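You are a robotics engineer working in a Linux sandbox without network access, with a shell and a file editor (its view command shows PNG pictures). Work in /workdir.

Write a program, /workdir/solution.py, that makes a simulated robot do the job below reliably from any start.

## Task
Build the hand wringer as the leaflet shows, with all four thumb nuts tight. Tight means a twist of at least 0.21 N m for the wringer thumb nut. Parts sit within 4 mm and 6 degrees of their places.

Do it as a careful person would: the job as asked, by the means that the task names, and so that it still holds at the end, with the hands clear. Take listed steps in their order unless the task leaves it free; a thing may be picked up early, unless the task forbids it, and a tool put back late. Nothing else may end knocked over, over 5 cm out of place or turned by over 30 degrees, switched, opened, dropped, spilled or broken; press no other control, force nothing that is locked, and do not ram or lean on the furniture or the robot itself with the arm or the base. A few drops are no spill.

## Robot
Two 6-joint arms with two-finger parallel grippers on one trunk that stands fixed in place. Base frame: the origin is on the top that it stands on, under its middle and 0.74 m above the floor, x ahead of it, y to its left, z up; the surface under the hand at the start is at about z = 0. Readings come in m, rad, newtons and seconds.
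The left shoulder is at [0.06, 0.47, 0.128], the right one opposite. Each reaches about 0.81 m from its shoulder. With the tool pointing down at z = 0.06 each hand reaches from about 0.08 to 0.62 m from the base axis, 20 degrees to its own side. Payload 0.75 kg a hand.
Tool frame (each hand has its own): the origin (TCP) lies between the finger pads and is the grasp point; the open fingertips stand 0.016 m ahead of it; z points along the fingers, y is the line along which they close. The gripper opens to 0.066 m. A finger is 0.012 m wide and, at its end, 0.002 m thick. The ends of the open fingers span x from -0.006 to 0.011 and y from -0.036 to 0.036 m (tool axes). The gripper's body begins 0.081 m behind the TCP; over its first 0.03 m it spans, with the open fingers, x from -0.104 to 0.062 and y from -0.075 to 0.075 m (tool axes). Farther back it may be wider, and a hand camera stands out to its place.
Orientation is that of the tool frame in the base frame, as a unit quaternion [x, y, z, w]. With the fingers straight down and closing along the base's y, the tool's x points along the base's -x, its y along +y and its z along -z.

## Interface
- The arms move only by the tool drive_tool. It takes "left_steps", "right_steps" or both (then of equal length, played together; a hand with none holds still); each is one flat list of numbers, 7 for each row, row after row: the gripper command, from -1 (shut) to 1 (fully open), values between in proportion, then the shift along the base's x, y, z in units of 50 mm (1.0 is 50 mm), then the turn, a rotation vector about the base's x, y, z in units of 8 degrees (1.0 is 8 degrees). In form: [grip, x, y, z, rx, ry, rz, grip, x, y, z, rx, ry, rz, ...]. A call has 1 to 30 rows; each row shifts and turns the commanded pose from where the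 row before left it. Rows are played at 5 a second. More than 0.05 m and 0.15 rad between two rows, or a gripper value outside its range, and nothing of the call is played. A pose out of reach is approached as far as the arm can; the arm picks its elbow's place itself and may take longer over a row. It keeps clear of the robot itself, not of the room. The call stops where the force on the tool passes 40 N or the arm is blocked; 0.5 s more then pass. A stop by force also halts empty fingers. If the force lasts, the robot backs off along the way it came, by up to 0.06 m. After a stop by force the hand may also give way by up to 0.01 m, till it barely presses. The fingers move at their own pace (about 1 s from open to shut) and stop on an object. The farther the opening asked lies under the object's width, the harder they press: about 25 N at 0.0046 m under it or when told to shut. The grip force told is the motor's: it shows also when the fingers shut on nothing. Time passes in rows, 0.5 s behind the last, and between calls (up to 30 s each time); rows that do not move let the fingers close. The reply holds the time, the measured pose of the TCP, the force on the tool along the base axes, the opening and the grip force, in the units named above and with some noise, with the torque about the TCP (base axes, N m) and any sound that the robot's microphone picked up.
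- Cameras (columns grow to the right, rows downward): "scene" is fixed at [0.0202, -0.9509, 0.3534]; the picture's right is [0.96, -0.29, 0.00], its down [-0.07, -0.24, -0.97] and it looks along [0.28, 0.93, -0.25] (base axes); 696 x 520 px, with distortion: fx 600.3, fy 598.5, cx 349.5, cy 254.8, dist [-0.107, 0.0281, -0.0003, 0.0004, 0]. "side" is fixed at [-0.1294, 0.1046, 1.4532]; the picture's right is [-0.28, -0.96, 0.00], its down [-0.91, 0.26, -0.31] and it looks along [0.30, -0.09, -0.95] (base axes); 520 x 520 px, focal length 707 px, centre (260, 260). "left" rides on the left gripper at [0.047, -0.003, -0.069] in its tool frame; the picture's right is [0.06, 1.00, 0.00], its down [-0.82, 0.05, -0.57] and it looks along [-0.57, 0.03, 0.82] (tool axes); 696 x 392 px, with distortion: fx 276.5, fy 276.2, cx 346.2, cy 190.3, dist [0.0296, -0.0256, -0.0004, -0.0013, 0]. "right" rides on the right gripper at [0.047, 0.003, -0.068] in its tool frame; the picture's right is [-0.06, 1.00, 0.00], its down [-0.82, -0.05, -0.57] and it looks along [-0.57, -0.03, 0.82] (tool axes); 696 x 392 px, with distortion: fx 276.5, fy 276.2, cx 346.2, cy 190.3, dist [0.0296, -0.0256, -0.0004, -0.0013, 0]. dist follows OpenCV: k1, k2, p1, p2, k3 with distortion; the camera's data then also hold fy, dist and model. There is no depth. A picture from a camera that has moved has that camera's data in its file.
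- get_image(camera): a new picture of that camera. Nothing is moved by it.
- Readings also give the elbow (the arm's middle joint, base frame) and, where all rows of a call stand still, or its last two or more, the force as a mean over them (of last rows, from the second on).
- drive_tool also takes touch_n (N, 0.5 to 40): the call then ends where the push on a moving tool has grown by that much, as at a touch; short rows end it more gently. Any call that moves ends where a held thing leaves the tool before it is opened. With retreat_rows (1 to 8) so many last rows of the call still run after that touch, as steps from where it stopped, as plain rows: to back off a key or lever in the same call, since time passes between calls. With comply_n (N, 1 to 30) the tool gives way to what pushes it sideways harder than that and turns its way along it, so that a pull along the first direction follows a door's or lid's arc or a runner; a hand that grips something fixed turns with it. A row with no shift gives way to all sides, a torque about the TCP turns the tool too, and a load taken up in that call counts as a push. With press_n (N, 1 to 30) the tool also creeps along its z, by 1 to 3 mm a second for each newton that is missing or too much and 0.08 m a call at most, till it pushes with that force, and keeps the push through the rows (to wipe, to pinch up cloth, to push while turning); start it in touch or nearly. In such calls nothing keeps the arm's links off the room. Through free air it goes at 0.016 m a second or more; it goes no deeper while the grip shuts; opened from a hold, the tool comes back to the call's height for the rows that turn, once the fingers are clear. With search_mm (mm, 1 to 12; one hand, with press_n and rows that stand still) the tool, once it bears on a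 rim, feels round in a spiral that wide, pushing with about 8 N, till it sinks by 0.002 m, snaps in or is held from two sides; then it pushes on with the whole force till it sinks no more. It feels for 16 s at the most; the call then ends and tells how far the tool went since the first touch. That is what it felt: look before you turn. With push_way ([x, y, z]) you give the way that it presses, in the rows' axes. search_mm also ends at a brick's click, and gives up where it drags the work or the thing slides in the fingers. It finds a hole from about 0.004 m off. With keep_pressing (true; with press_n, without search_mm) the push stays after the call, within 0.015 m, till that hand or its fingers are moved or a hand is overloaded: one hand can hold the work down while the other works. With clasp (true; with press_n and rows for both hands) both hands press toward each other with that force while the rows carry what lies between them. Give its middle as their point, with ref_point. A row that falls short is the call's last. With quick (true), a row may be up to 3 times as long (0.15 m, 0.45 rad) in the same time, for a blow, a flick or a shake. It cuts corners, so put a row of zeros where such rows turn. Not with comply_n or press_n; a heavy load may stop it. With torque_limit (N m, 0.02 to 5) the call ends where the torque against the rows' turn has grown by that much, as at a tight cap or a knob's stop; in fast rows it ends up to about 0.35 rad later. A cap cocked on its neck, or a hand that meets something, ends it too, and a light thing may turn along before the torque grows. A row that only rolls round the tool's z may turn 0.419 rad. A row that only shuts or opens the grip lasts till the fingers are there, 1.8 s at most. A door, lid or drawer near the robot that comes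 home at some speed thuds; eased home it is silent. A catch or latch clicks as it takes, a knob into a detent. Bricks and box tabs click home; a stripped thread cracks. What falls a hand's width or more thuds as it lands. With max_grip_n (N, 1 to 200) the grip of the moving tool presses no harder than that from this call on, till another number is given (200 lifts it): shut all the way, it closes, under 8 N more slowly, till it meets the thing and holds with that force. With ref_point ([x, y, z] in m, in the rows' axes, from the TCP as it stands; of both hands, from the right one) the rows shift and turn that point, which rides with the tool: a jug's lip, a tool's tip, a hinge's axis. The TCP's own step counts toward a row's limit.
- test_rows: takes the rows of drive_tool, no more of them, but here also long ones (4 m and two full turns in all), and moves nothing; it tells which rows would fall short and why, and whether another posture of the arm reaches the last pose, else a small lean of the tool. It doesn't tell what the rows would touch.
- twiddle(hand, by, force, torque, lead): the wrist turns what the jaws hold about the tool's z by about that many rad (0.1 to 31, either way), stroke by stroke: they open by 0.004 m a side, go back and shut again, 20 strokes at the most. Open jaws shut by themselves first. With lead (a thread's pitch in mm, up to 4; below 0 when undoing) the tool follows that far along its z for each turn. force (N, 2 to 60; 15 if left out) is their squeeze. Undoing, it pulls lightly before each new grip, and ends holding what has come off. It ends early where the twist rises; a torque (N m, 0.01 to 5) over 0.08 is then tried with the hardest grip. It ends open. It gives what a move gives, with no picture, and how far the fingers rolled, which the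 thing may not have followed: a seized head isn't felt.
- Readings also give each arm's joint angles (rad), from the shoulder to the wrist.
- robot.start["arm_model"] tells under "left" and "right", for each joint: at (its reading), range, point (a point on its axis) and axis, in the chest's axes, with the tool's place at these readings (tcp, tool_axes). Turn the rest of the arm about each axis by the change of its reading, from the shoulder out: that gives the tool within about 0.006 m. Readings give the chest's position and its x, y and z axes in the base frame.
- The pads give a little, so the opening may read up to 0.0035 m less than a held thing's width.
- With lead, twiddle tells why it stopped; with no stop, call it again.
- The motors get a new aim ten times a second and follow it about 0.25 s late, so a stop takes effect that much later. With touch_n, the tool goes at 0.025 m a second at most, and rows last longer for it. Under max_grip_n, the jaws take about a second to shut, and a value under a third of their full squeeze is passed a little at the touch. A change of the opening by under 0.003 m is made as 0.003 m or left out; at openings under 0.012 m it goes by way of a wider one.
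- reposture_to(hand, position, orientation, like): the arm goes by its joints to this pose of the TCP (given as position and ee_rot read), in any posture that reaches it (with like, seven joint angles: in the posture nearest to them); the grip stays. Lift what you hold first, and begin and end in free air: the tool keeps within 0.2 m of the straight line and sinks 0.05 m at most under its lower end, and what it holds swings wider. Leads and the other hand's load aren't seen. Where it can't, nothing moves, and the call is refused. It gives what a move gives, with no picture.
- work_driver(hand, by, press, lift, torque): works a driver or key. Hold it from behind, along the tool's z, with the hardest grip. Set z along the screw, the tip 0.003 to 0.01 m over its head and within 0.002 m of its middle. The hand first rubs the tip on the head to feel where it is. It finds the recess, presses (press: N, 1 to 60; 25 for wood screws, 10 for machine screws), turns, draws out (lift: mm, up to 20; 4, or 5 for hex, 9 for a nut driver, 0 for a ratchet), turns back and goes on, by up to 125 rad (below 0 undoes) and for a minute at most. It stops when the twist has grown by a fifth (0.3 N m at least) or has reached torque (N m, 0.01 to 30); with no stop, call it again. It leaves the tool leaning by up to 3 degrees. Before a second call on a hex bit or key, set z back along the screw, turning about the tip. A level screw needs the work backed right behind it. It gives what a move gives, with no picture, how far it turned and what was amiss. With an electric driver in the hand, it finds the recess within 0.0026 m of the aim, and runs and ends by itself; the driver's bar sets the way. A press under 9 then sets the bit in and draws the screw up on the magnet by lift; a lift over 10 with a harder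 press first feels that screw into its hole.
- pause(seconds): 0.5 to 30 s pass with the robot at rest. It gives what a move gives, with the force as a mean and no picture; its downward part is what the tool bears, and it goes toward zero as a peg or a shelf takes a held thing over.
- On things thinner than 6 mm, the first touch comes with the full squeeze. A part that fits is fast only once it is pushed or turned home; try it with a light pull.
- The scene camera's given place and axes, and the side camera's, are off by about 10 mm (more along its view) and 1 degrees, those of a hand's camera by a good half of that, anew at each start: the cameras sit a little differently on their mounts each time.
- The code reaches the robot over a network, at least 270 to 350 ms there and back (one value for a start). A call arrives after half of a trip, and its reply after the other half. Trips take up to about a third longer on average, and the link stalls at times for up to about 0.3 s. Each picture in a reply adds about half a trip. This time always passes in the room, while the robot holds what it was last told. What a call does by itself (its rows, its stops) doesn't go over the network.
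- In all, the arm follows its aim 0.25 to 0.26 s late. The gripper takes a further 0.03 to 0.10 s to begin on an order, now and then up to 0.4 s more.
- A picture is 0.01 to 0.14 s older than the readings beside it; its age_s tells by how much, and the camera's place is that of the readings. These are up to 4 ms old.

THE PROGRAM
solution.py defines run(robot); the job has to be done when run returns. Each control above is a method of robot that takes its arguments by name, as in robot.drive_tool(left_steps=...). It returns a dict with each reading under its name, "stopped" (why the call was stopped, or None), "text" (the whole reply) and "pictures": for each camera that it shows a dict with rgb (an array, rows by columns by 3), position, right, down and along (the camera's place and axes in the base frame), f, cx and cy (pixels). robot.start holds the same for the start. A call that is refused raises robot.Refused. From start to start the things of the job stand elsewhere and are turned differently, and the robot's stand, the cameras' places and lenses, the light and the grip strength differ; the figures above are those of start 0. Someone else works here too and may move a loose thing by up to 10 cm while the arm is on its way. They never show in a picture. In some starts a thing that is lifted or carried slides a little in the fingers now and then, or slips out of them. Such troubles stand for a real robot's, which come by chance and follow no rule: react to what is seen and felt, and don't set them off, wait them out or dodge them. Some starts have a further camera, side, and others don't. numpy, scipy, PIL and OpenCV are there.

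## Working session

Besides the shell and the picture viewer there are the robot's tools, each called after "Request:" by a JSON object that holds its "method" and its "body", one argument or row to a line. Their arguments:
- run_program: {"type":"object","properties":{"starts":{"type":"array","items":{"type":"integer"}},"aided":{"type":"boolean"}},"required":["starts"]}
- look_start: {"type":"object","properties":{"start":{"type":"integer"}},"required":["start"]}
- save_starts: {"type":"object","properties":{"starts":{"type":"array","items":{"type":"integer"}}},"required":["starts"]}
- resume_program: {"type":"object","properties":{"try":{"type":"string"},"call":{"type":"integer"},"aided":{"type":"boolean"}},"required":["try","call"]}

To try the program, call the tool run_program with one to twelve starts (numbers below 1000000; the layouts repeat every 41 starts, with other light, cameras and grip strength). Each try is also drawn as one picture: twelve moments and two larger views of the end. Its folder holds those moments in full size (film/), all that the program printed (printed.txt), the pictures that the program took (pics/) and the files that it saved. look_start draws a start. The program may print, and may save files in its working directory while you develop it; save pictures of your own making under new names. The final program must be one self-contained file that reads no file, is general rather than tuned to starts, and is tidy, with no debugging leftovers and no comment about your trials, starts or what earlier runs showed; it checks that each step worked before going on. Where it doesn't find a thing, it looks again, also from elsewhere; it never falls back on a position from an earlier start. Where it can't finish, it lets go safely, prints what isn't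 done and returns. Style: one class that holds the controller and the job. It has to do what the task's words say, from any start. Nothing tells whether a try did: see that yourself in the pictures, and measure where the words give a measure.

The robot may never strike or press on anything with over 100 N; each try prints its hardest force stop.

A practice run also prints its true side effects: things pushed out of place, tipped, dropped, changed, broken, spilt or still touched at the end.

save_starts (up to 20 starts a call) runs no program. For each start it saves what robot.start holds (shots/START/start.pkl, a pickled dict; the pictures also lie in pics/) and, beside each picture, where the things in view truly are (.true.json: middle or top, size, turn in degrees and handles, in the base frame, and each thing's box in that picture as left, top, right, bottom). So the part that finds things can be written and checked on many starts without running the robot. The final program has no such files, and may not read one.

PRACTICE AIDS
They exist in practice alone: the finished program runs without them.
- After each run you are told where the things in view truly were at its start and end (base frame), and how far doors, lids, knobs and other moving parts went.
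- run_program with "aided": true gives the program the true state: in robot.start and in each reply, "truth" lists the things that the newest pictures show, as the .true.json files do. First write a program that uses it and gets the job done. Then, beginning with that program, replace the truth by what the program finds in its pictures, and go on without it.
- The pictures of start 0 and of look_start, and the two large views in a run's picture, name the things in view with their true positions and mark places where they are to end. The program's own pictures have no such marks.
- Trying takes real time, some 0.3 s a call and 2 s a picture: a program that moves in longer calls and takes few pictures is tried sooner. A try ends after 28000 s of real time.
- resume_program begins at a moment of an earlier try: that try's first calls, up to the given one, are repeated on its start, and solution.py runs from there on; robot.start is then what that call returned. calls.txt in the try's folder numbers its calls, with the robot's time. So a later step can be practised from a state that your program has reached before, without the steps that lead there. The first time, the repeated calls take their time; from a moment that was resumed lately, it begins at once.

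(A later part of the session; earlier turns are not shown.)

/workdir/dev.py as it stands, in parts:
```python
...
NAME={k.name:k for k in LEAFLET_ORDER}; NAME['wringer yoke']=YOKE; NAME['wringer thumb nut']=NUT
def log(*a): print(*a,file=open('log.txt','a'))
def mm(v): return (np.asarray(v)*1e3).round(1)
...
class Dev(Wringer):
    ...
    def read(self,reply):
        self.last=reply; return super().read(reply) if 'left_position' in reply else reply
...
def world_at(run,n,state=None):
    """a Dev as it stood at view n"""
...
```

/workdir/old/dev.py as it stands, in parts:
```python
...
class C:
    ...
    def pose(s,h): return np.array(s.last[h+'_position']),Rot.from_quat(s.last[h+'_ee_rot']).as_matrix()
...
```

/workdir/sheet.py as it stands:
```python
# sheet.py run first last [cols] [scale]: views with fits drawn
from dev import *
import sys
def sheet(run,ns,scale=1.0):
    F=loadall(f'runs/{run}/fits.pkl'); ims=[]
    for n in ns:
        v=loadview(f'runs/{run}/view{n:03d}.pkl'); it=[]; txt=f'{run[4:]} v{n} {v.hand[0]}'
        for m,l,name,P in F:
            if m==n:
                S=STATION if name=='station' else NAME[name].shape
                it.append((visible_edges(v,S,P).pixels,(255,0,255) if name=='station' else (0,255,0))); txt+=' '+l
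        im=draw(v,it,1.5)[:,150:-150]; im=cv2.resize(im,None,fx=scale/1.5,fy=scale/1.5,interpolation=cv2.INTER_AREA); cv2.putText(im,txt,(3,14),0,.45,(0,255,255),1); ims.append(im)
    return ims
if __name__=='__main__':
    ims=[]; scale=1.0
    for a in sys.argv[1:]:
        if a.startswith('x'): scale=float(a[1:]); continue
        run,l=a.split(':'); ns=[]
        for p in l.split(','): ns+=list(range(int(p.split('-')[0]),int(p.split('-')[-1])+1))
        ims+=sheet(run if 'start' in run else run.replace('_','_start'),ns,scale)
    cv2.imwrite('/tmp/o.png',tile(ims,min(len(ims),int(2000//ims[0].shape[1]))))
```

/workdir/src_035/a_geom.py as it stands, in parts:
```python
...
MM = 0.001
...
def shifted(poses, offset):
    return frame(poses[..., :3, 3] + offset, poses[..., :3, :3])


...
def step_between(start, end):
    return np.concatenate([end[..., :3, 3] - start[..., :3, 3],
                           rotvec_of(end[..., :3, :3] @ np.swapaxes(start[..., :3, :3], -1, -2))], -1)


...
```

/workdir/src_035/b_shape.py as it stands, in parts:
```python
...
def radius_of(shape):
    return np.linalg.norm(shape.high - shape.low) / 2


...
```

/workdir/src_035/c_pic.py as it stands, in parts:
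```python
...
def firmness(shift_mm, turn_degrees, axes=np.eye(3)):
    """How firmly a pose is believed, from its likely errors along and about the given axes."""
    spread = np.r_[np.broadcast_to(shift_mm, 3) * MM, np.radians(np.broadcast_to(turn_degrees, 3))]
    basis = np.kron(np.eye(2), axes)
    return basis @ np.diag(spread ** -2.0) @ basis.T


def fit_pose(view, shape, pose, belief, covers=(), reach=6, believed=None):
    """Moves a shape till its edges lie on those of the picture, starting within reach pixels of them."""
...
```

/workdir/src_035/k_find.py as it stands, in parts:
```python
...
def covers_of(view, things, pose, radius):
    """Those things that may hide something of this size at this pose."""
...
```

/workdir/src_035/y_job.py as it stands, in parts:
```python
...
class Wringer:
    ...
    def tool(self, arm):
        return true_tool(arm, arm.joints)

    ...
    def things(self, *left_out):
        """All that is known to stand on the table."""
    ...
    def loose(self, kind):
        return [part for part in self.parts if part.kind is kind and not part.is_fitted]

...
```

View /tmp/o.png

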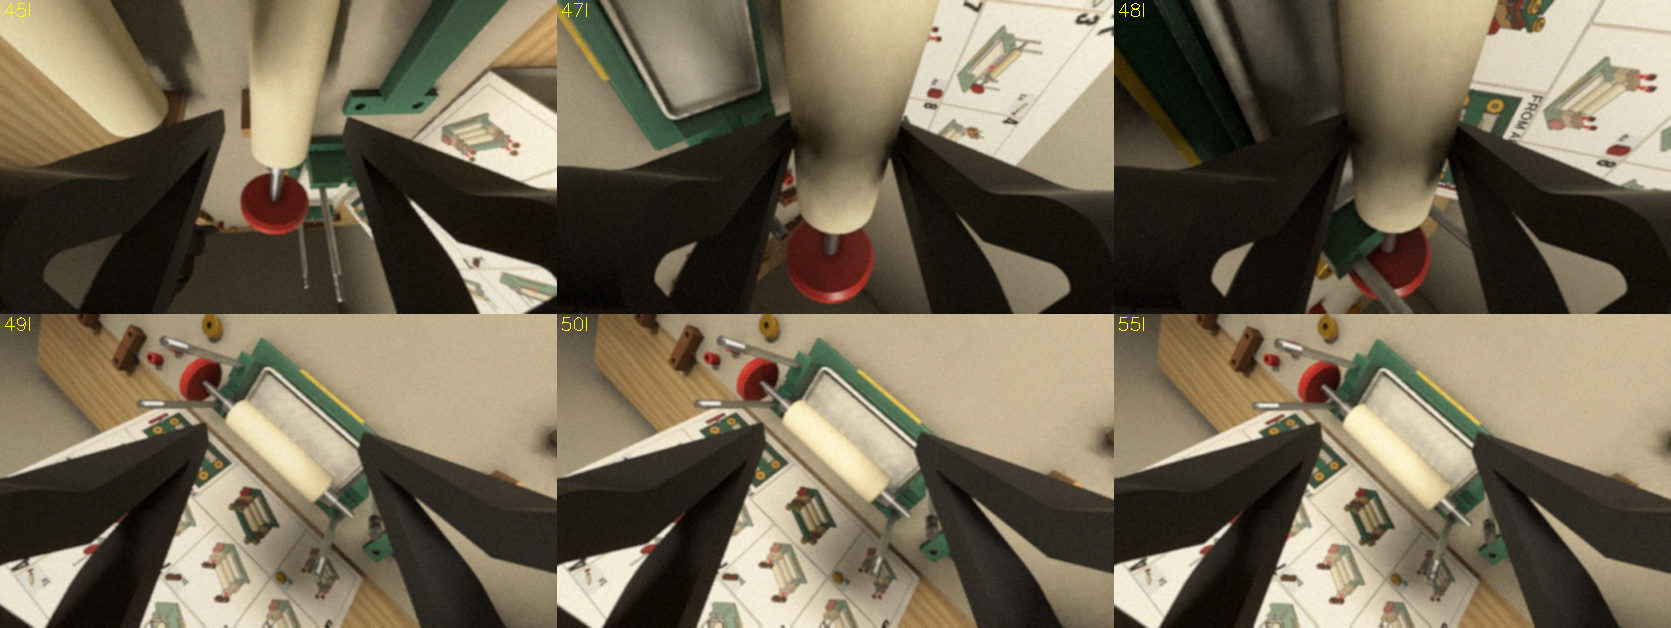

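```bash
cd /workdir && sed -n 1,260p dev.py
```

```text
"""dev helpers used from a throw-away solution.py"""
import vis
from vis import *
import time,os,copy,traceback
NAME={k.name:k for k in LEAFLET_ORDER}; NAME['wringer yoke']=YOKE; NAME['wringer thumb nut']=NUT
def log(*a): print(*a,file=open('log.txt','a'))
def mm(v): return (np.asarray(v)*1e3).round(1)
def st6(a,b):
    e=step_between(a,b); return '%s %s'%(mm(e[:3]),np.degrees(e[3:]).round(1))
def loadall(f):
    f=open(f,'rb'); M=[]
    while True:
        try: M.append(pickle.load(f))
        except EOFError: return M
def mark(view,label,name,pose): pickle.dump((view.n,label,name,pose),open('fits.pkl','ab'))
_fh=vis.fit_held
def _fit_held(view,kind,tool,held,*a):
    f=_fh(view,kind,tool,held,*a); d=st6(held,aligned(kind,inverse(tool)@f.pose,held)) if gap_between(held,inverse(tool)@f.pose)[0]>5e-5 else 'same'
    log('  grip v%d%s %.2f share %.2f'%(view.n,view.arm.hand[0],f.support,f.share),d,tru(view,kind,f.pose))
    mark(view,'held %.2f'%f.support,kind.name,view.pose0@inverse(view.pose)@f.pose); return f
def tru(view,kind,P):
    T=[t for t in view.truth or [] if NAME.get(t['name']) is kind]
    if not T: return ''
    c=carry(P,(kind.shape.low+kind.shape.high)/2); t=min(T,key=lambda t:np.linalg.norm(np.array(t['centre'])-c)); return 'T%s t%d'%(mm(np.array(t['centre'])-c),t['tilt'])
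vis.fit_held=_fit_held
class Dev(Wringer):
    n=0; calls=0; mats=None
    def read(self,reply):
        self.last=reply; return super().read(reply) if 'left_position' in reply else reply
    def follow(self,arm,path,trust=.5,**o):
        un=arm.is_unsure; self.was=arm.read; self.was_cmd=arm.command
        super().follow(arm,path,trust,**o)
        e=step_between(linkage(arm,path[-1]).tool,arm.read)
        log('     %s t=%.0f #%d n%d err'%(arm.hand[0],self.last['t'],self.calls,len(path)),mm(e[:3]),mm(arm.joints-path[-1]),np.array(self.last[arm.hand+'_force']),'w%.1f'%(arm.width*1e3),'U'*un)
    def drive(self,arm,rows,**o):
        r=super().drive(arm,rows,**o); self.calls+=1
        if r.get('t',0)>self.until: raise RuntimeError('time up')
        t=r.get('text',''); extra=[l for l in t.split('\n') if l.strip() and 'joints allow a turn' not in l and 'head pan' not in l and not l.startswith(('stops so far','t:','left_','right_','chest','stopped'))]
        extra=[l for l in extra if 'stops so far' not in l]
        if r['stopped'] or extra: log('  !! #%d'%self.calls,r['stopped'],extra)
        if r['stopped'] and 'force on the tool' in r['stopped']:
            h=arm.hand; log('  FORCE',[f.name for f in traceback.extract_stack()[-8:-1]],len(rows),o,'F',r[h+'_force'],'T',r[h+'_torque'],'w',r[h+'_width'],'f',r[h+'_finger_force'],'q',r[h+'_joint angles'],'before',st6(self.was,arm.read),'cmd',st6(self.was,self.was_cmd))
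            self.snap(arm)
        return r
    def set_opening(self,arm,opening,**o):
        super().set_opening(arm,opening,**o); log('     %s open %.1f -> w%.1f f%.1f'%(arm.hand[0],opening*1e3,arm.width*1e3,self.last[arm.hand+'_finger_force']))
    def snap(self,arm):
        r=self.robot.get_image(camera=arm.hand); self.truth=r.get('truth'); pic=r['pictures'][arm.hand]
        view=make_view(pic); view.arm,view.stated,view.reading,view.width=arm,view.pose,arm.read,arm.width; self.located(view)
        self.n+=1; self.calls+=1; view.n=self.n; log('     view',self.n,'crept',mm(true_tool(arm,view.joints)[:3,3]-self.tool(arm)[:3,3])); arm.joints=view.joints; self.view=view; view.pose0=view.pose; view.truth=self.truth
        pic=dict(pic); pic['rgb']=cv2.imencode('.jpg',pic['rgb'],[1,97,cv2.IMWRITE_JPEG_SAMPLING_FACTOR,cv2.IMWRITE_JPEG_SAMPLING_FACTOR_444])[1]
        pickle.dump(dict(pic=pic,hand=arm.hand,joints=view.joints,width=arm.width,pose=view.pose,tool=true_tool(arm,view.joints),truth=self.truth,station=self.station,mat=arm.mat,n=self.n,
              parts=[(p.kind.name,p.pose,p.is_fitted) for p in self.parts],held=arm.held and (arm.held.part.kind.name,arm.held.pose)),open('view%03d.pkl'%self.n,'wb'))
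        return view
    def examine(self,view,part,reach):
        b=part.pose; ok=super().examine(view,part,reach)
        if reach or not ok or gap_between(b,part.pose)[0]>.004:
            f=rated(view,part.kind,fit_pose(view,part.shape,part.pose,firmness(.01,.01),covers_of(view,self.things(part),part.pose,radius_of(part.shape)),2))
            log('  examine v%d'%view.n,part.kind.name,ok,'%.2f'%f.rating,st6(b,part.pose)); mark(view,'exam %.2f %s'%(f.rating,ok),part.kind.name,part.pose)
        return ok
    def confirm(self,view,part):
        b=part.pose; ok=super().confirm(view,part)
        f=fit_pose(view,part.shape,part.pose,firmness(.01,.01),covers_of(view,self.things(part),part.pose,radius_of(part.shape)),2)
        log('  confirm v%d'%view.n,part.kind.name,ok,'%.2f'%f.support,st6(b,part.pose)); mark(view,'conf %.2f %s'%(f.support,ok),part.kind.name,part.pose); return ok
    def collect(self,views,kind):
        n=len(self.parts); super().collect(views,kind)
        for p in self.parts[n:]: log(' found',p.kind.name,mm(p.pose[:3,3]),'up',p.pose[2,:3].round(2))
    def choose(self,parts,goals):
        t=time.process_time(); p=super().choose(parts,goals)
        if p.cost<np.inf: T=p.part.pose@p.grasp; log(' plan',p.part.kind.name,p.arm.hand,'cost %.2f'%p.cost,mm(p.part.pose[:3,3]),'up',p.part.pose[2,:3].round(2),'lean %.0f'%angle_between(T[:3,2],-Z),'w%.0f'%(p.width*1e3),'cpu %.1f'%(time.process_time()-t))
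        return p
    def is_in_place(self,arm,part):
        ok=super().is_in_place(arm,part); v=self.view
        f=fit_pose(v,part.shape,part.pose,firmness((2,2,1.5),1),[Record(shape=STATION,pose=self.base)]+[e for e in self.fitted() if e is not part],5)
        log('  inplace v%d'%v.n,ok,'%.2f share %.2f'%(f.support,f.share),st6(part.pose,f.pose),tru(v,part.kind,part.pose)); mark(v,'inplace %.2f'%f.support,part.kind.name,v.pose0@inverse(v.pose)@f.pose)
        if not ok: log('NOTE notinplace')
        return ok
    def calibrate_hands(self): super().calibrate_hands(); log(' bias',*[mm(a.bias) for a in self.arms]); self.save('cal')
    def locate_base(self):
        b=self.base; super().locate_base(); log('NOTE base',st6(b,self.base).replace(' ',''))
    def make_room_for(self,part): log('NOTE makeroom',part.kind.name); super().make_room_for(part)
    def places_aside(self,part): log('NOTE aside',part.kind.name.split()[0]); return super().places_aside(part)
    def take_aim(self,arm,hover):
        s=super().take_aim(arm,hover); T=self.tool_for(arm,hover)
        log('  aim v%d'%self.n,st6(hover,s@inverse(self.base)@hover),'lean %.0f'%angle_between(T[:3,2],-Z),'off',mm(self.tool(arm)[:3,3]-T[:3,3])); mark(self.view,'aim','station',s); return s
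    def entry(self,f,arm,target,h,*a):
        log('  entry',st6(shifted(target,h*Z),self.tool(arm)@arm.held.pose))
        ok=f(arm,target,*a); log('  lowered',ok,st6(target,self.tool(arm)@arm.held.pose)); return ok
    provoke=False; provoked=()
    def slip_on(self,arm,target,height):
        k=sum(p.kind is BUFFER for p in self.fitted())
        if self.provoke and arm.held.part.kind is BUFFER and k not in self.provoked:
            over=shifted(target,height*Z)
            if not all(self.goes_along(arm,shifted(over,-d*MM*Z),s*MM) for d,s in ((16,7),(23,8))): return False
            self.provoked+=(k,); log('NOTE early')
            self.bring(arm,shifted(over,3*MM*yawed(100*k+self.calls*37)@X-25*MM*Z),TOUCH_PACE,trust=0)
            self.bring(arm,shifted(over,3*MM*yawed(100*k+(self.calls-1)*37)@X-29*MM*Z),TOUCH_PACE,trust=0)
            return True
        return self.entry(super().slip_on,arm,target,height,height)
    def offset_in(self,view,part,highest=0):
        o=super().offset_in(view,part,highest)
        if highest: log('NOTE hangs',None if o is None else '%.0f'%(o[2]*1e3)); log('  HANG v%d'%view.n,None if o is None else mm(o),tru(view,part.kind,part.pose))
        return o
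    def take_back(self,*a): super().take_back(*a); log('NOTE takenback')
    def has_slid_in(self,kind,place):
        ok=super().has_slid_in(kind,place); log('NOTE slidin',ok); log('  SLID v%d'%self.n,ok,tru(self.view,kind,self.base@place)); return ok
    def tip_in(self,arm,target,reach): return self.entry(super().tip_in,arm,target,arm.held.part.kind.way_in[-1][2],reach)
    def feel_about(self,arm,pose):
        b=st6(pose,self.tool(arm)@arm.held.pose); super().feel_about(arm,pose); log('  FEEL',b,'->',st6(pose,self.tool(arm)@arm.held.pose))
    def put_down(self,arm,target,way):
        log('  relay to',mm(target[:3,3]),'up',target[2,:3].round(2),'lean %.0f'%angle_between(self.tool_for(arm,target)[:3,2],-Z)); super().put_down(arm,target,way)
    def enter(self,arm,over):
        self.pecks=self.calls; ok=super().enter(arm,over); log('  entered',bool(ok),st6(shifted(over,-(ok or 16*MM)*Z),self.tool(arm)@arm.held.pose),'calls',self.calls-self.pecks); return ok
    def wind(self,arm,stroke,torque,slowness=1):
        r=super().wind(arm,stroke,torque,slowness); a=(heading(linkage(arm,stroke[0]).tool[:3,1])-heading(arm.read[:3,1])+20)%360-20
        log('  WIND n%d lim %.2f'%(len(stroke),torque),r,'ang %.0f f%.0f'%(a,self.last[arm.hand+'_finger_force']),self.last[arm.hand+'_torque']); return r
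    def nut_truth(self,tag,nut):
        log('NOTE',tag); T=[t for t in self.truth or [] if NAME.get(t['name']) in (NUT,YOKE)]
        log('  NT',tag,'t %.0f'%self.last['t'],mm(nut.pose[:3,3]),[(tuple(mm(t['centre']).round().astype(int).tolist()),t.get('yaw')) for t in T])
    def spin_down(self,nut): self.setbacks=0; self.save('spin'); super().spin_down(nut); self.nut_truth('spun',nut)
    def tighten(self,nut): self.setbacks=0; super().tighten(nut); self.nut_truth('tight' if nut.is_tight else 'snug',nut)
    setbacks=0; limit=7; until=9999
    def note(self,e):
        log(' SETBACK',e); self.setbacks+=1
        if not isinstance(e,Setback): log(traceback.format_exc())
        if self.setbacks>=self.limit: raise RuntimeError('too many setbacks')
    def save(self,tag):
        d=dict(calls=self.calls,n=self.n,station=self.station,base=self.base,last_seen=self.last_seen,
               parts=[{**vars(p),'kind':p.kind.name,'shape':None} for p in self.parts],
               arms=[{**vars(a),'held':a.held and ([p is a.held.part for p in self.parts].index(True),a.held.pose,a.held.taken_at)} for a in self.arms])
        pickle.dump(d,open('state_%s.pkl'%tag,'wb')); log('STATE',tag,'call',self.calls,'t %.0f'%self.last.get('t',0),'cpu %.0f'%time.process_time())
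    def install(self,kind,place):
        self.save('%s%d'%(kind.name.split()[0],sum(p.kind is kind and p.is_fitted for p in self.parts))); self.setbacks=0; super().install(kind,place)
def load_state(f,robot=None):
    d=pickle.load(open(f,'rb')); w=Dev.__new__(Dev); w.robot=robot; w.station=d['station']; w.base=d.get('base',w.station); w.last_seen=d['last_seen']; w.n=d['n']; w.calls=d['calls']; w.may_have_shifted=False; w.is_just_located=False; w.shunned=[]; w.misses=Counter(); w.last={}
    w.parts=[Record(**{**p,'kind':NAME[p['kind']],'shape':NAME[p['kind']].shape,'leeway':p.get('leeway',0),'is_tight':False}) for p in d['parts']]
    w.arms=[Record(**a) for a in d['arms']]
    for a in w.arms:
        a.bias=getattr(a,'bias',np.zeros(3))
        if a.held: p=w.parts[a.held[0]]; a.held=Record(part=p,shape=p.shape,pose=a.held[1],taken_at=a.held[2])
    return w
def loadview(f):
    d=pickle.load(open(f,'rb'))
    if d['pic']['rgb'].ndim<3: d['pic']['rgb']=cv2.imdecode(d['pic']['rgb'],1)
    v=make_view(d['pic']); v.pose=d['pose']; mask_fingers(v,d['tool'],d['width']); v.__dict__.update({k:d[k] for k in d if k not in('pic',)}); v.file=f
    v.arm=Record(hand=v.hand,mat=d.get('mat')); return v
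def world_at(run,n,state=None):
    """a Dev as it stood at view n"""
    run=run if 'start' in run else run.replace('_','_start')
    v=loadview(f'/workdir/runs/{run}/view{n:03d}.pkl'); w=load_state(f'/workdir/runs/{run}/state_cal.pkl')
    w.parts=[Record(kind=NAME[k],shape=NAME[k].shape,pose=P,is_fitted=f,leeway=0,is_tight=False) for k,P,f in v.parts]
    A=w.arms[v.hand=='right']; A.joints=v.joints; A.width=v.width; v.arm=A; v.stated=linkage(A,v.joints).tool@A.stated; w.located(v)
    if v.held:
        k=NAME[v.held[0]]; p=min(w.loose(k),key=lambda p:np.linalg.norm(p.pose[:3,3]-v.tool[:3,3])); A.held=Record(part=p,shape=p.shape,pose=v.held[1])
    return w,A,v
def start_no(robot):
    """layout, and whether it is the very start that was saved"""
    import glob
    def key(s): return np.array(sorted(tuple(t['centre']) for t in s['truth'] if 'roller' in t['name'] or 'yoke' in t['name']))
    for d in glob.glob('/workdir/shots/*/start.pkl'):
        s=pickle.load(open(d,'rb'))
        if np.allclose(s['pictures']['scene']['position'],robot.start['pictures']['scene']['position'],atol=1e-5): return int(d.split('/')[-2])
    return -1
class Dropper(Dev):
    """practice only: opens the fingers in mid-carry once for each kind, to try the recovery"""
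    def __init__(self,robot,kinds=LEAFLET_ORDER):
        super().__init__(robot)
        self.rng=np.random.default_rng(int(abs(robot.start['pictures']['scene']['position'][0])*1e7))
        self.due={k.name:int(self.rng.integers(len(k.places))) for k in kinds}; self.armed=False
    def pick(self,plan):
        super().pick(plan); k=plan.part.kind
        self.armed=k.name in self.due and self.due[k.name]<=sum(p.kind is k for p in self.fitted()) and self.current is k
    current=None
    def install(self,kind,place): self.current=kind; super().install(kind,place)
    def drive(self,arm,rows,**o):
        if not (self.armed and arm.held and len(rows)>6): return super().drive(arm,rows,**o)
        self.armed=False; kind=arm.held.part.kind; del self.due[kind.name]
        n=int(self.rng.integers(2,5)); g=2*min((arm.width+0.014)/FULL_OPENING,1)-1
        steps=[float(v) for i,row in enumerate(rows[:n+2]) for v in (-1 if i<n else g,*row[:3]/0.05,*np.degrees(row[3:])/8)]
        self.robot.drive_tool(**{arm.hand+'_steps':steps}); self.calls+=1
        super().drive(arm,[np.zeros(6)]*3)
        log('NOTE DROP %s %.0f'%(kind.name.split()[0],self.tool(arm)[2,3]*1e3))
        return {'stopped':'dropped'}
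```

```bash
cd /workdir && python sheet.py 035_211:32-33 035_211:43-46 2>&1 | tail -3; ls runs/035_start211 | head -30
```

```text
calls.txt
film
film.png
fits.pkl
log.txt
pics
printed.txt
solution.py
state_cal.pkl
state_drip0.pkl
state_drive0.pkl
view001.pkl
view002.pkl
view003.pkl
view004.pkl
view005.pkl
view006.pkl
view007.pkl
view008.pkl
view009.pkl
view010.pkl
view011.pkl
view012.pkl
view013.pkl
view014.pkl
view015.pkl
view016.pkl
view017.pkl
view018.pkl
view019.pkl
```

View /tmp/o.png

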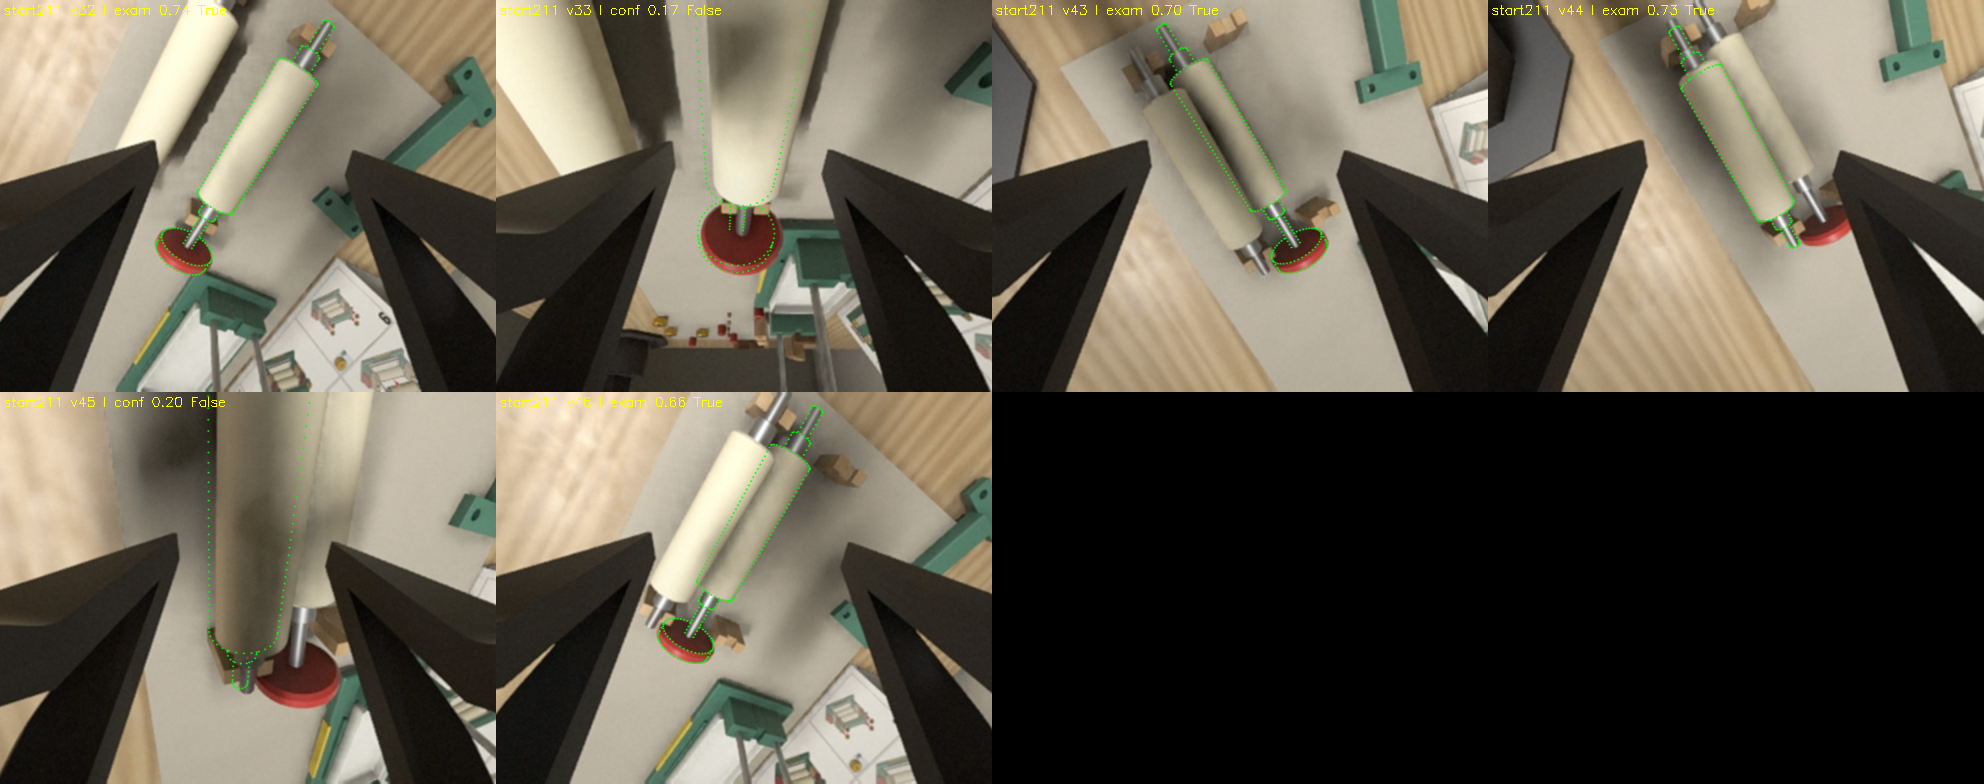

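```bash
cd /workdir && cat > /tmp/c1.py <<'E'
import sys; sys.path.insert(0,'/workdir')
from dev import *
import glob,re
from multiprocessing import Pool
def one(d):
    out=[]
    if not os.path.exists(d+'/log.txt') or not os.path.exists(d+'/state_cal.pkl'): return out
    L=open(d+'/log.txt').read()
    for m in re.finditer(r'confirm v(\d+) (drip pan|drive roller|pressure roller|yoke) (True|False)',L):
        n=int(m[1]); k=NAME[m[2]]
        try: w,A,v=world_at(os.path.basename(d),n)
        except Exception as e: continue
        if not w.loose(k): continue
        p=w.loose(k)[0]
        covers=covers_of(v,w.things(p),p.pose,radius_of(p.shape))
        f=fit_pose(v,p.shape,p.pose,firmness(1.5,.5),covers,8)
        f2=fit_pose(v,p.shape,p.pose,firmness(2.5,.7),covers,14)
        s=step_between(p.pose,f.pose); s2=step_between(p.pose,f2.pose)
        out.append((os.path.basename(d),n,k.name,m[3],f.support,f.share,mm(s[:3]@v.tool[:3,:3]),np.degrees(s[3:]).round(1),f2.support,mm(s2[:3]@v.tool[:3,:3])))
    return out
if __name__=='__main__':
    os.chdir('/tmp')
    ds=sorted(d for r in ('028','029','030','031','032','033','034','035') for d in glob.glob(f'/workdir/runs/{r}_start*'))
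    R=[x for o in Pool(2).map(one,ds) for x in o]
    pickle.dump(R,open('/tmp/c1.pkl','wb'))
    for k in ('drip pan','drive roller','pressure roller','yoke'):
        Q=[r for r in R if r[2]==k]; S=np.array([r[6] for r in Q]); print(k,len(Q),'false',sum(r[3]=='False' for r in Q),'sup',np.percentile([r[4] for r in Q],[0,5,25,50]).round(2),'rms',np.sqrt((S**2).mean(0)).round(1),'gap pct',np.percentile(np.linalg.norm(S,axis=1),[50,90,100]).round(1))
    for r in R:
        if r[3]=='False' or np.linalg.norm(r[6])>3.3 or r[4]<.4: print(*r[:4],'%.2f %.2f'%r[4:6],r[6],r[7],'| %.2f'%r[8],r[9])
E
python /tmp/c1.py
```

```text
drip pan 53 false 2 sup [0.11 0.34 0.46 0.49] rms [0.5 0.7 0.6] gap pct [0.9 1.6 2. ]
drive roller 74 false 7 sup [0.16 0.26 0.48 0.61] rms [1.2 0.9 1.2] gap pct [1.7 2.6 3.5]
pressure roller 72 false 9 sup [0.21 0.32 0.66 0.72] rms [1.5 0.8 1. ] gap pct [1.9 2.7 3.7]
yoke 32 false 0 sup [0.47 0.67 0.76 0.78] rms [1.3 0.8 0.6] gap pct [1.3 2.5 3.4]
033_start1030 26 drip pan True 0.38 0.41 [ 0.3 -0.6 -0.1] [-0.3 -0.2 -0.2] | 0.45 [ 1.1  0.2 -1.2]
033_start1049 25 drip pan True 0.36 0.45 [-1.1  1.4 -0.1] [-0.   0.  -0.1] | 0.35 [-1.4  1.3  0. ]
034_start210 21 drip pan True 0.33 0.45 [-0.3 -0.2 -0.1] [0.2 0.1 0.4] | 0.34 [-0.5 -0.4  0.1]
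034_start211 27 drip pan True 0.35 0.45 [-0.3 -1.2 -0.7] [ 0.  -0.1  0.3] | 0.35 [-0.5 -1.2 -0.8]
034_start211 36 drip pan True 0.36 0.42 [ 0.   1.2 -0.1] [ 0.1  0.  -0.1] | 0.36 [ 0.1  1.2 -0.2]
034_start211 48 drip pan False 0.11 0.42 [0.1 0.2 0.5] [ 0.1  0.  -0.1] | 0.12 [ 0.1 -0.   0.9]
034_start211 82 drive roller False 0.19 0.54 [-0.   0.6  0.2] [ 0.  -0.   0.1] | 0.20 [-0.2  1.   0.2]
034_start211 84 drive roller False 0.33 0.55 [-0.6  0.6 -1.4] [-0.2  0.   0.3] | 0.36 [-0.3  1.6 -1.8]
034_start211 89 pressure roller True 0.81 0.57 [2.8 2.4 0.2] [ 0.2 -0.   0.6] | 0.80 [3.1 2.4 0.1]
034_start212 107 pressure roller False 0.32 0.59 [1.  0.1 0.7] [0.1 0.  0.4] | 0.32 [1.4 0.1 0.5]
034_start212 109 pressure roller True 0.33 0.52 [0.1 0.9 0.3] [-0.1 -0.   0.4] | 0.35 [0.3 0.9 0.6]
034_start212 112 pressure roller False 0.31 0.66 [ 0.1  0.7 -0.1] [-0.  -0.   0.3] | 0.32 [ 0.1  0.7 -0. ]
034_start212 114 pressure roller False 0.33 0.62 [0.1 0.8 0.2] [0.  0.  0.2] | 0.33 [ 0.6  0.8 -0. ]
034_start212 116 pressure roller False 0.31 0.59 [-0.   0.2 -0.2] [-0.  -0.   0.1] | 0.32 [-0.4  0.1 -0.6]
034_start212 118 pressure roller False 0.33 0.49 [-0.2  1.2  0. ] [-0.  -0.   0.2] | 0.34 [-0.4  1.2  0.1]
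034_start212 120 pressure roller True 0.35 0.67 [0.3 0.5 0.4] [-0.  -0.   0.5] | 0.34 [0.3 0.5 0.5]
034_start212 123 pressure roller False 0.33 0.62 [-0.2  1.1 -0.2] [0.  0.  0.3] | 0.33 [-0.1  1.1 -0.4]
034_start212 125 pressure roller False 0.32 0.56 [ 0.5 -0.   0.4] [ 0.1  0.  -0.1] | 0.32 [ 0.5 -0.1  0.4]
034_start212 127 pressure roller False 0.21 0.51 [ 0.1 -0.5  0.1] [-0.  -0.   0.1] | 0.33 [-0.1  1.1  0.6]
034_start213 74 drive roller True 0.34 0.55 [ 0.8 -0.  -0.2] [-0.4  0.  -0.4] | 0.37 [-1.2  1.7 -0.4]
034_start213 78 drive roller True 0.33 0.56 [ 0.3  0.6 -0.6] [-0.3  0.  -0. ] | 0.42 [ 1.3  2.2 -1.7]
034_start215 184 yoke True 0.80 0.58 [ 3.1 -1.3 -0.1] [-0.4  0.4 -0.1] | 0.81 [ 3.2 -1.3 -0.1]
034_start221 26 drip pan False 0.28 0.42 [-1.3  0.4 -0.7] [-0.   0.2  0.4] | 0.30 [-1.7  0.4 -0.6]
034_start221 55 drive roller False 0.26 0.57 [0.8 0.1 1.2] [ 0.2  0.  -0. ] | 0.27 [0.8 0.2 1.6]
034_start221 63 drive roller True 0.34 0.59 [0.8 1.8 1. ] [ 0.2  0.  -0.1] | 0.35 [1.6 1.8 0.7]
034_start221 66 drive roller False 0.26 0.52 [-0.2  1.5  0.3] [ 0.1 -0.  -0.4] | 0.26 [-0.3  1.5  0.6]
034_start221 68 drive roller False 0.16 0.64 [ 0.3 -0.8  0.4] [ 0.2 -0.  -0.1] | 0.16 [ 0.  -0.8  1. ]
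034_start221 77 drive roller True 0.34 0.59 [0.7 0.6 1.3] [ 0.2  0.  -0.1] | 0.34 [0.8 0.7 1.5]
035_start211 33 drive roller False 0.20 0.60 [-0.1  0.7  0.6] [0.2 0.  0.5] | 0.66 [ 0.8  4.2 -1.9]
035_start211 35 drive roller True 0.47 0.61 [-2.3  2.6 -0.6] [-0.2 -0.   0.2] | 0.65 [-1.4  3.6 -2.6]
035_start211 45 pressure roller False 0.23 0.46 [-0.2 -0.  -0.1] [ 0.1  0.  -0.2] | 0.23 [-0.5  0.  -0.1]
035_start224 51 drive roller True 0.64 0.61 [ 1.9  0.1 -2.7] [-0.4 -0.  -0.6] | 0.67 [ 2.8  0.1 -3.3]
035_start227 26 drip pan True 0.38 0.43 [-0.4  0.3 -0.4] [ 0.2 -0.1 -0.1] | 0.40 [-1.7 -0.  -0.7]
035_start227 41 drive roller True 0.34 0.56 [-0.4 -0.7 -0.2] [-0.1  0.  -0.5] | 0.35 [-0.9 -0.7  0. ]
035_start230 42 drive roller False 0.32 0.63 [-0.9 -0.1 -0.3] [-0.   0.   0.1] | 0.48 [-1.4 -0.1 -0.9]
035_start230 79 pressure roller True 0.77 0.57 [ 3.3 -0.9 -0.4] [ 0.1  0.  -0. ] | 0.77 [ 3.6 -0.9 -0.5]
```

```bash
cd /workdir && python - <<'E'
s=open('/tmp/c1.py').read()
s=s.replace("f2=fit_pose(v,p.shape,p.pose,firmness(2.5,.7),covers,14)","f2=max((fit_pose(v,p.shape,shifted(p.pose,side*MM*v.pose[:3,0]),firmness(1.5,.5),covers,8) for side in (4,-4)),key=lambda f:f.support)")
s=s.replace("if r[3]=='False' or np.linalg.norm(r[6])>3.3 or r[4]<.4:","if r[8]>r[4]+.05:")
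open('/tmp/c2.py','w').write(s)
E
python /tmp/c2.py | tail -n +5
```

```text
033_start1049 25 drip pan True 0.36 0.45 [-1.1  1.4 -0.1] [-0.   0.  -0.1] | 0.42 [-1.5  4.   0.6]
034_start211 27 drip pan True 0.35 0.45 [-0.3 -1.2 -0.7] [ 0.  -0.1  0.3] | 0.44 [-0.2  5.1  1.1]
034_start211 36 drip pan True 0.36 0.42 [ 0.   1.2 -0.1] [ 0.1  0.  -0.1] | 0.55 [ 0.3 -4.7 -0.2]
034_start211 48 drip pan False 0.11 0.42 [0.1 0.2 0.5] [ 0.1  0.  -0.1] | 0.25 [ 0.2 -3.4 -0.4]
034_start211 82 drive roller False 0.19 0.54 [-0.   0.6  0.2] [ 0.  -0.   0.1] | 0.27 [ 0.2  3.8 -0.5]
034_start212 107 pressure roller False 0.32 0.59 [1.  0.1 0.7] [0.1 0.  0.4] | 0.43 [ 0.3  5.4 -1.9]
034_start212 109 pressure roller True 0.33 0.52 [0.1 0.9 0.3] [-0.1 -0.   0.4] | 0.53 [ 0.2 -4.3  0.4]
034_start212 114 pressure roller False 0.33 0.62 [0.1 0.8 0.2] [0.  0.  0.2] | 0.53 [ 1.7 -4.4 -1.7]
034_start212 116 pressure roller False 0.31 0.59 [-0.   0.2 -0.2] [-0.  -0.   0.1] | 0.53 [0.9 6.  0.1]
034_start212 118 pressure roller False 0.33 0.49 [-0.2  1.2  0. ] [-0.  -0.   0.2] | 0.47 [-0.4 -4.4  1.1]
034_start212 123 pressure roller False 0.33 0.62 [-0.2  1.1 -0.2] [0.  0.  0.3] | 0.54 [ 2.  -4.2 -1.3]
034_start212 125 pressure roller False 0.32 0.56 [ 0.5 -0.   0.4] [ 0.1  0.  -0.1] | 0.52 [0.2 5.6 0.3]
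034_start212 127 pressure roller False 0.21 0.51 [ 0.1 -0.5  0.1] [-0.  -0.   0.1] | 0.49 [-0.2 -4.3  1.1]
034_start214 35 drip pan True 0.45 0.38 [-0.3 -0.7  0.4] [-0.2 -0.1 -0.2] | 0.52 [ 0.4  3.8 -2.5]
034_start219 30 drip pan True 0.56 0.40 [-0.2 -0.5  0.8] [-0.   0.1 -0.2] | 0.63 [ 0.6 -3.7 -0.3]
034_start221 55 drive roller False 0.26 0.57 [0.8 0.1 1.2] [ 0.2  0.  -0. ] | 0.47 [2.  3.4 1.4]
034_start221 68 drive roller False 0.16 0.64 [ 0.3 -0.8  0.4] [ 0.2 -0.  -0.1] | 0.24 [-0.4  4.  -0.3]
035_start211 33 drive roller False 0.20 0.60 [-0.1  0.7  0.6] [0.2 0.  0.5] | 0.64 [ 0.6  4.3 -1.4]
035_start211 35 drive roller True 0.47 0.61 [-2.3  2.6 -0.6] [-0.2 -0.   0.2] | 0.65 [-1.4  3.6 -2.6]
035_start211 45 pressure roller False 0.23 0.46 [-0.2 -0.  -0.1] [ 0.1  0.  -0.2] | 0.43 [-1.1  3.6 -1.4]
035_start227 41 drive roller True 0.34 0.56 [-0.4 -0.7 -0.2] [-0.1  0.  -0.5] | 0.48 [-0.2 -3.8 -1.4]
```

```bash
cd /workdir && for f in runs/0[12][0-9]_start*/log.txt runs/03*_start*/log.txt; do awk -v f=$f '/STATE/{s=$2} /open 0.0 ->/{g=1; n=0} /^     [lr] t=/{n++; last=$2} /held thing left/ && /!!/ {print f, s, "moves since grip", n, $0}' $f | cut -c1-120; done | sed 's/runs\///; s/\/log.txt//; s/: the held.*//' | head -80
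```

```text
013_start23 drip0 moves since grip 1   !! #308 stopped in row 11 (left hand)
015_start0 drip0 moves since grip 1   !! #79 stopped in row 8 (right hand)
015_start0 short0 moves since grip 1   !! #269 stopped in row 5 (left hand)
015_start2 drive0 moves since grip 0   !! #107 stopped in row 5 (left hand)
015_start2 tall0 moves since grip 1   !! #164 stopped in row 5 (right hand)
015_start23 thumb0 moves since grip 2   !! #87 stopped in row 2 (right hand)
015_start64 thumb0 moves since grip 0   !! #56 stopped in row 5 (right hand)
016_start0 rubber0 moves since grip 10   !! #356 stopped in row 5 (right hand)
016_start0 rubber0 moves since grip 10   !! #357 stopped in row 8 (right hand)
016_start1 tight0 moves since grip 0   !! #607 stopped in row 5 (left hand)
016_start1 tight0 moves since grip 2   !! #620 stopped in row 1 (left hand)
016_start1 tight2 moves since grip 0   !! #739 stopped in row 15 (right hand)
016_start1 tight2 moves since grip 12   !! #758 stopped in row 4 (right hand)
016_start1 tight3 moves since grip 0   !! #835 stopped in row 19 (right hand)
016_start1 tight3 moves since grip 1   !! #841 stopped in row 4 (right hand)
016_start10 tight0 moves since grip 21   !! #635 stopped in row 3 (right hand)
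016_start14 rubber0 moves since grip 0   !! #312 stopped in row 12 (left hand)
016_start20 tight0 moves since grip 0   !! #534 stopped in row 14 (left hand)
016_start20 tight0 moves since grip 12   !! #553 stopped in row 3 (left hand)
016_start20 tight1 moves since grip 0   !! #625 stopped in row 7 (right hand)
016_start20 tight1 moves since grip 9   !! #645 stopped in row 3 (right hand)
016_start20 tight3 moves since grip 0   !! #704 stopped in row 6 (right hand)
016_start23 rubber0 moves since grip 9   !! #377 stopped in row 6 (left hand)
016_start23 yoke0 moves since grip 1   !! #477 stopped in row 6 (left hand)
016_start23 tight0 moves since grip 0   !! #683 stopped in row 8 (left hand)
016_start23 tight0 moves since grip 10   !! #699 stopped in row 4 (left hand)
016_start23 tight1 moves since grip 13   !! #780 stopped in row 4 (right hand)
016_start23 tight3 moves since grip 0   !! #797 stopped in row 6 (left hand)
016_start3 tight0 moves since grip 0   !! #614 stopped in row 17 (left hand)
016_start3 tight0 moves since grip 4   !! #623 stopped in row 4 (left hand)
016_start3 tight1 moves since grip 0   !! #713 stopped in row 13 (right hand)
016_start3 tight1 moves since grip 5   !! #723 stopped in row 3 (right hand)
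016_start3 tight2 moves since grip 16   !! #810 stopped in row 4 (left hand)
016_start5 rubber0 moves since grip 0   !! #478 stopped in row 10 (left hand)
016_start5 rubber1 moves since grip 0   !! #608 stopped in row 4 (right hand)
016_start6 tight0 moves since grip 7   !! #575 stopped in row 4 (right hand)
016_start8 short1 moves since grip 0   !! #231 stopped in row 5 (right hand)
016_start8 tight0 moves since grip 0   !! #575 stopped in row 11 (left hand)
016_start8 tight0 moves since grip 11   !! #592 stopped in row 3 (left hand)
016_start8 tight1 moves since grip 4   !! #666 stopped in row 3 (right hand)
016_start9 rubber0 moves since grip 0   !! #289 stopped in row 9 (left hand)
018_start14 drip0 moves since grip 0   !! #50 stopped in row 5 (left hand)
018_start21 rubber1 moves since grip 11   !! #338 stopped in row 5 (left hand)
018_start25 thumb1 moves since grip 0   !! #563 stopped in row 5 (right hand)
018_start25 thumb3 moves since grip 0   !! #631 stopped in row 5 (right hand)
018_start5 thumb2 moves since grip 1   !! #450 stopped in row 9 (right hand)
018_start7 rubber2 moves since grip 8   !! #403 stopped in row 7 (right hand)
018_start7 rubber2 moves since grip 8   !! #404 stopped in row 7 (right hand)
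020_start24 rubber3 moves since grip 0   !! #608 stopped in row 2 (right hand)
020_start24 rubber3 moves since grip 0   !! #629 stopped in row 2 (right hand)
020_start26 rubber0 moves since grip 26   !! #531 stopped in row 5 (left hand)
021_start2 drip0 moves since grip 1   !! #111 stopped in row 5 (right hand)
021_start2 drip0 moves since grip 1   !! #152 stopped in row 6 (right hand)
021_start2 thumb3 moves since grip 1   !! #611 stopped in row 12 (right hand)
021_start37 yoke0 moves since grip 0   !! #423 stopped in row 5 (left hand)
022_start23 cal moves since grip 8   !! #177 stopped in row 6 (left hand)
022_start23 cal moves since grip 0   !! #179 stopped in row 5 (left hand)
024_start55 tall0 moves since grip 0   !! #147 stopped in row 5 (right hand)
024_start55 tall0 moves since grip 0   !! #175 stopped in row 5 (left hand)
024_start55 rubber1 moves since grip 10   !! #382 stopped in row 11 (left hand)
024_start55 rubber1 moves since grip 0   !! #393 stopped in row 7 (left hand)
024_start57 yoke0 moves since grip 1   !! #407 stopped in row 6 (left hand)
024_start61 yoke0 moves since grip 0   !! #367 stopped in row 5 (left hand)
024_start62 yoke0 moves since grip 1   !! #548 stopped in row 4 (left hand)
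024_start62 thumb2 moves since grip 0   !! #654 stopped in row 5 (right hand)
024_start63 thumb2 moves since grip 1   !! #455 stopped in row 5 (right hand)
025_start64 thumb3 moves since grip 0   !! #497 stopped in row 5 (right hand)
025_start69 short0 moves since grip 1   !! #211 stopped in row 1 (right hand)
027_start87 yoke0 moves since grip 0   !! #409 stopped in row 5 (left hand)
027_start90 drive0 moves since grip 1   !! #84 stopped in row 5 (left hand)
033_start1028 thumb1 moves since grip 0   !! #458 stopped in row 5 (right hand)
033_start1072 rubber1 moves since grip 23   !! #453 stopped in row 7 (right hand)
034_start212 tall0 moves since grip 0   !! #185 stopped in row 5 (right hand)
034_start213 pressure0 moves since grip 1   !! #374 stopped in row 15 (left hand)
034_start215 drip0 moves since grip 0   !! #50 stopped in row 5 (right hand)
034_start215 thumb3 moves since grip 1   !! #813 stopped in row 15 (right hand)
034_start220 thumb1 moves since grip 1   !! #696 stopped in row 7 (right hand)
034_start221 drive0 moves since grip 0   !! #222 stopped in row 3 (left hand)
034_start221 thumb1 moves since grip 1   !! #750 stopped in row 5 (right hand)
035_start212 tall1 moves since grip 0   !! #251 stopped in row 5 (right hand)
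```

```bash
cd /tmp && cat > /tmp/c3.py <<'E'
import sys; sys.path.insert(0,'/workdir')
from dev import *
import glob,re
R={}
for d in sorted(d for r in ('028','029','030','031','032','033','034','035') for d in glob.glob(f'/workdir/runs/{r}_start*')):
    if not os.path.exists(d+'/log.txt'): continue
    last=None
    for l in open(d+'/log.txt'):
        m=re.match(r'  grip v(\d+)',l)
        if m: last=int(m[1])
        if l.startswith('  lowered True') and last:
            v=pickle.load(open(f'{d}/view{last:03d}.pkl','rb'))
            if v['held']: R.setdefault(v['held'][0],[]).append(round(float(np.degrees(np.arcsin(abs(v['tool'][2,1]))))))
for k,v in R.items(): print(k,sorted(Counter(v).items()))
E
python /tmp/c3.py
```

```text
drip pan [(0, 18), (1, 18)]
drive roller [(0, 1), (15, 1), (16, 1), (30, 20), (31, 5), (45, 5), (46, 2)]
tall bearing block [(0, 47), (1, 18), (2, 1)]
pressure roller [(0, 6), (15, 9), (16, 1), (30, 14), (31, 1)]
short bearing block [(0, 35), (1, 9)]
rubber buffer [(0, 43), (1, 41), (2, 4)]
yoke [(0, 18), (1, 4)]
thumb nut [(0, 52), (1, 35), (2, 1)]
```

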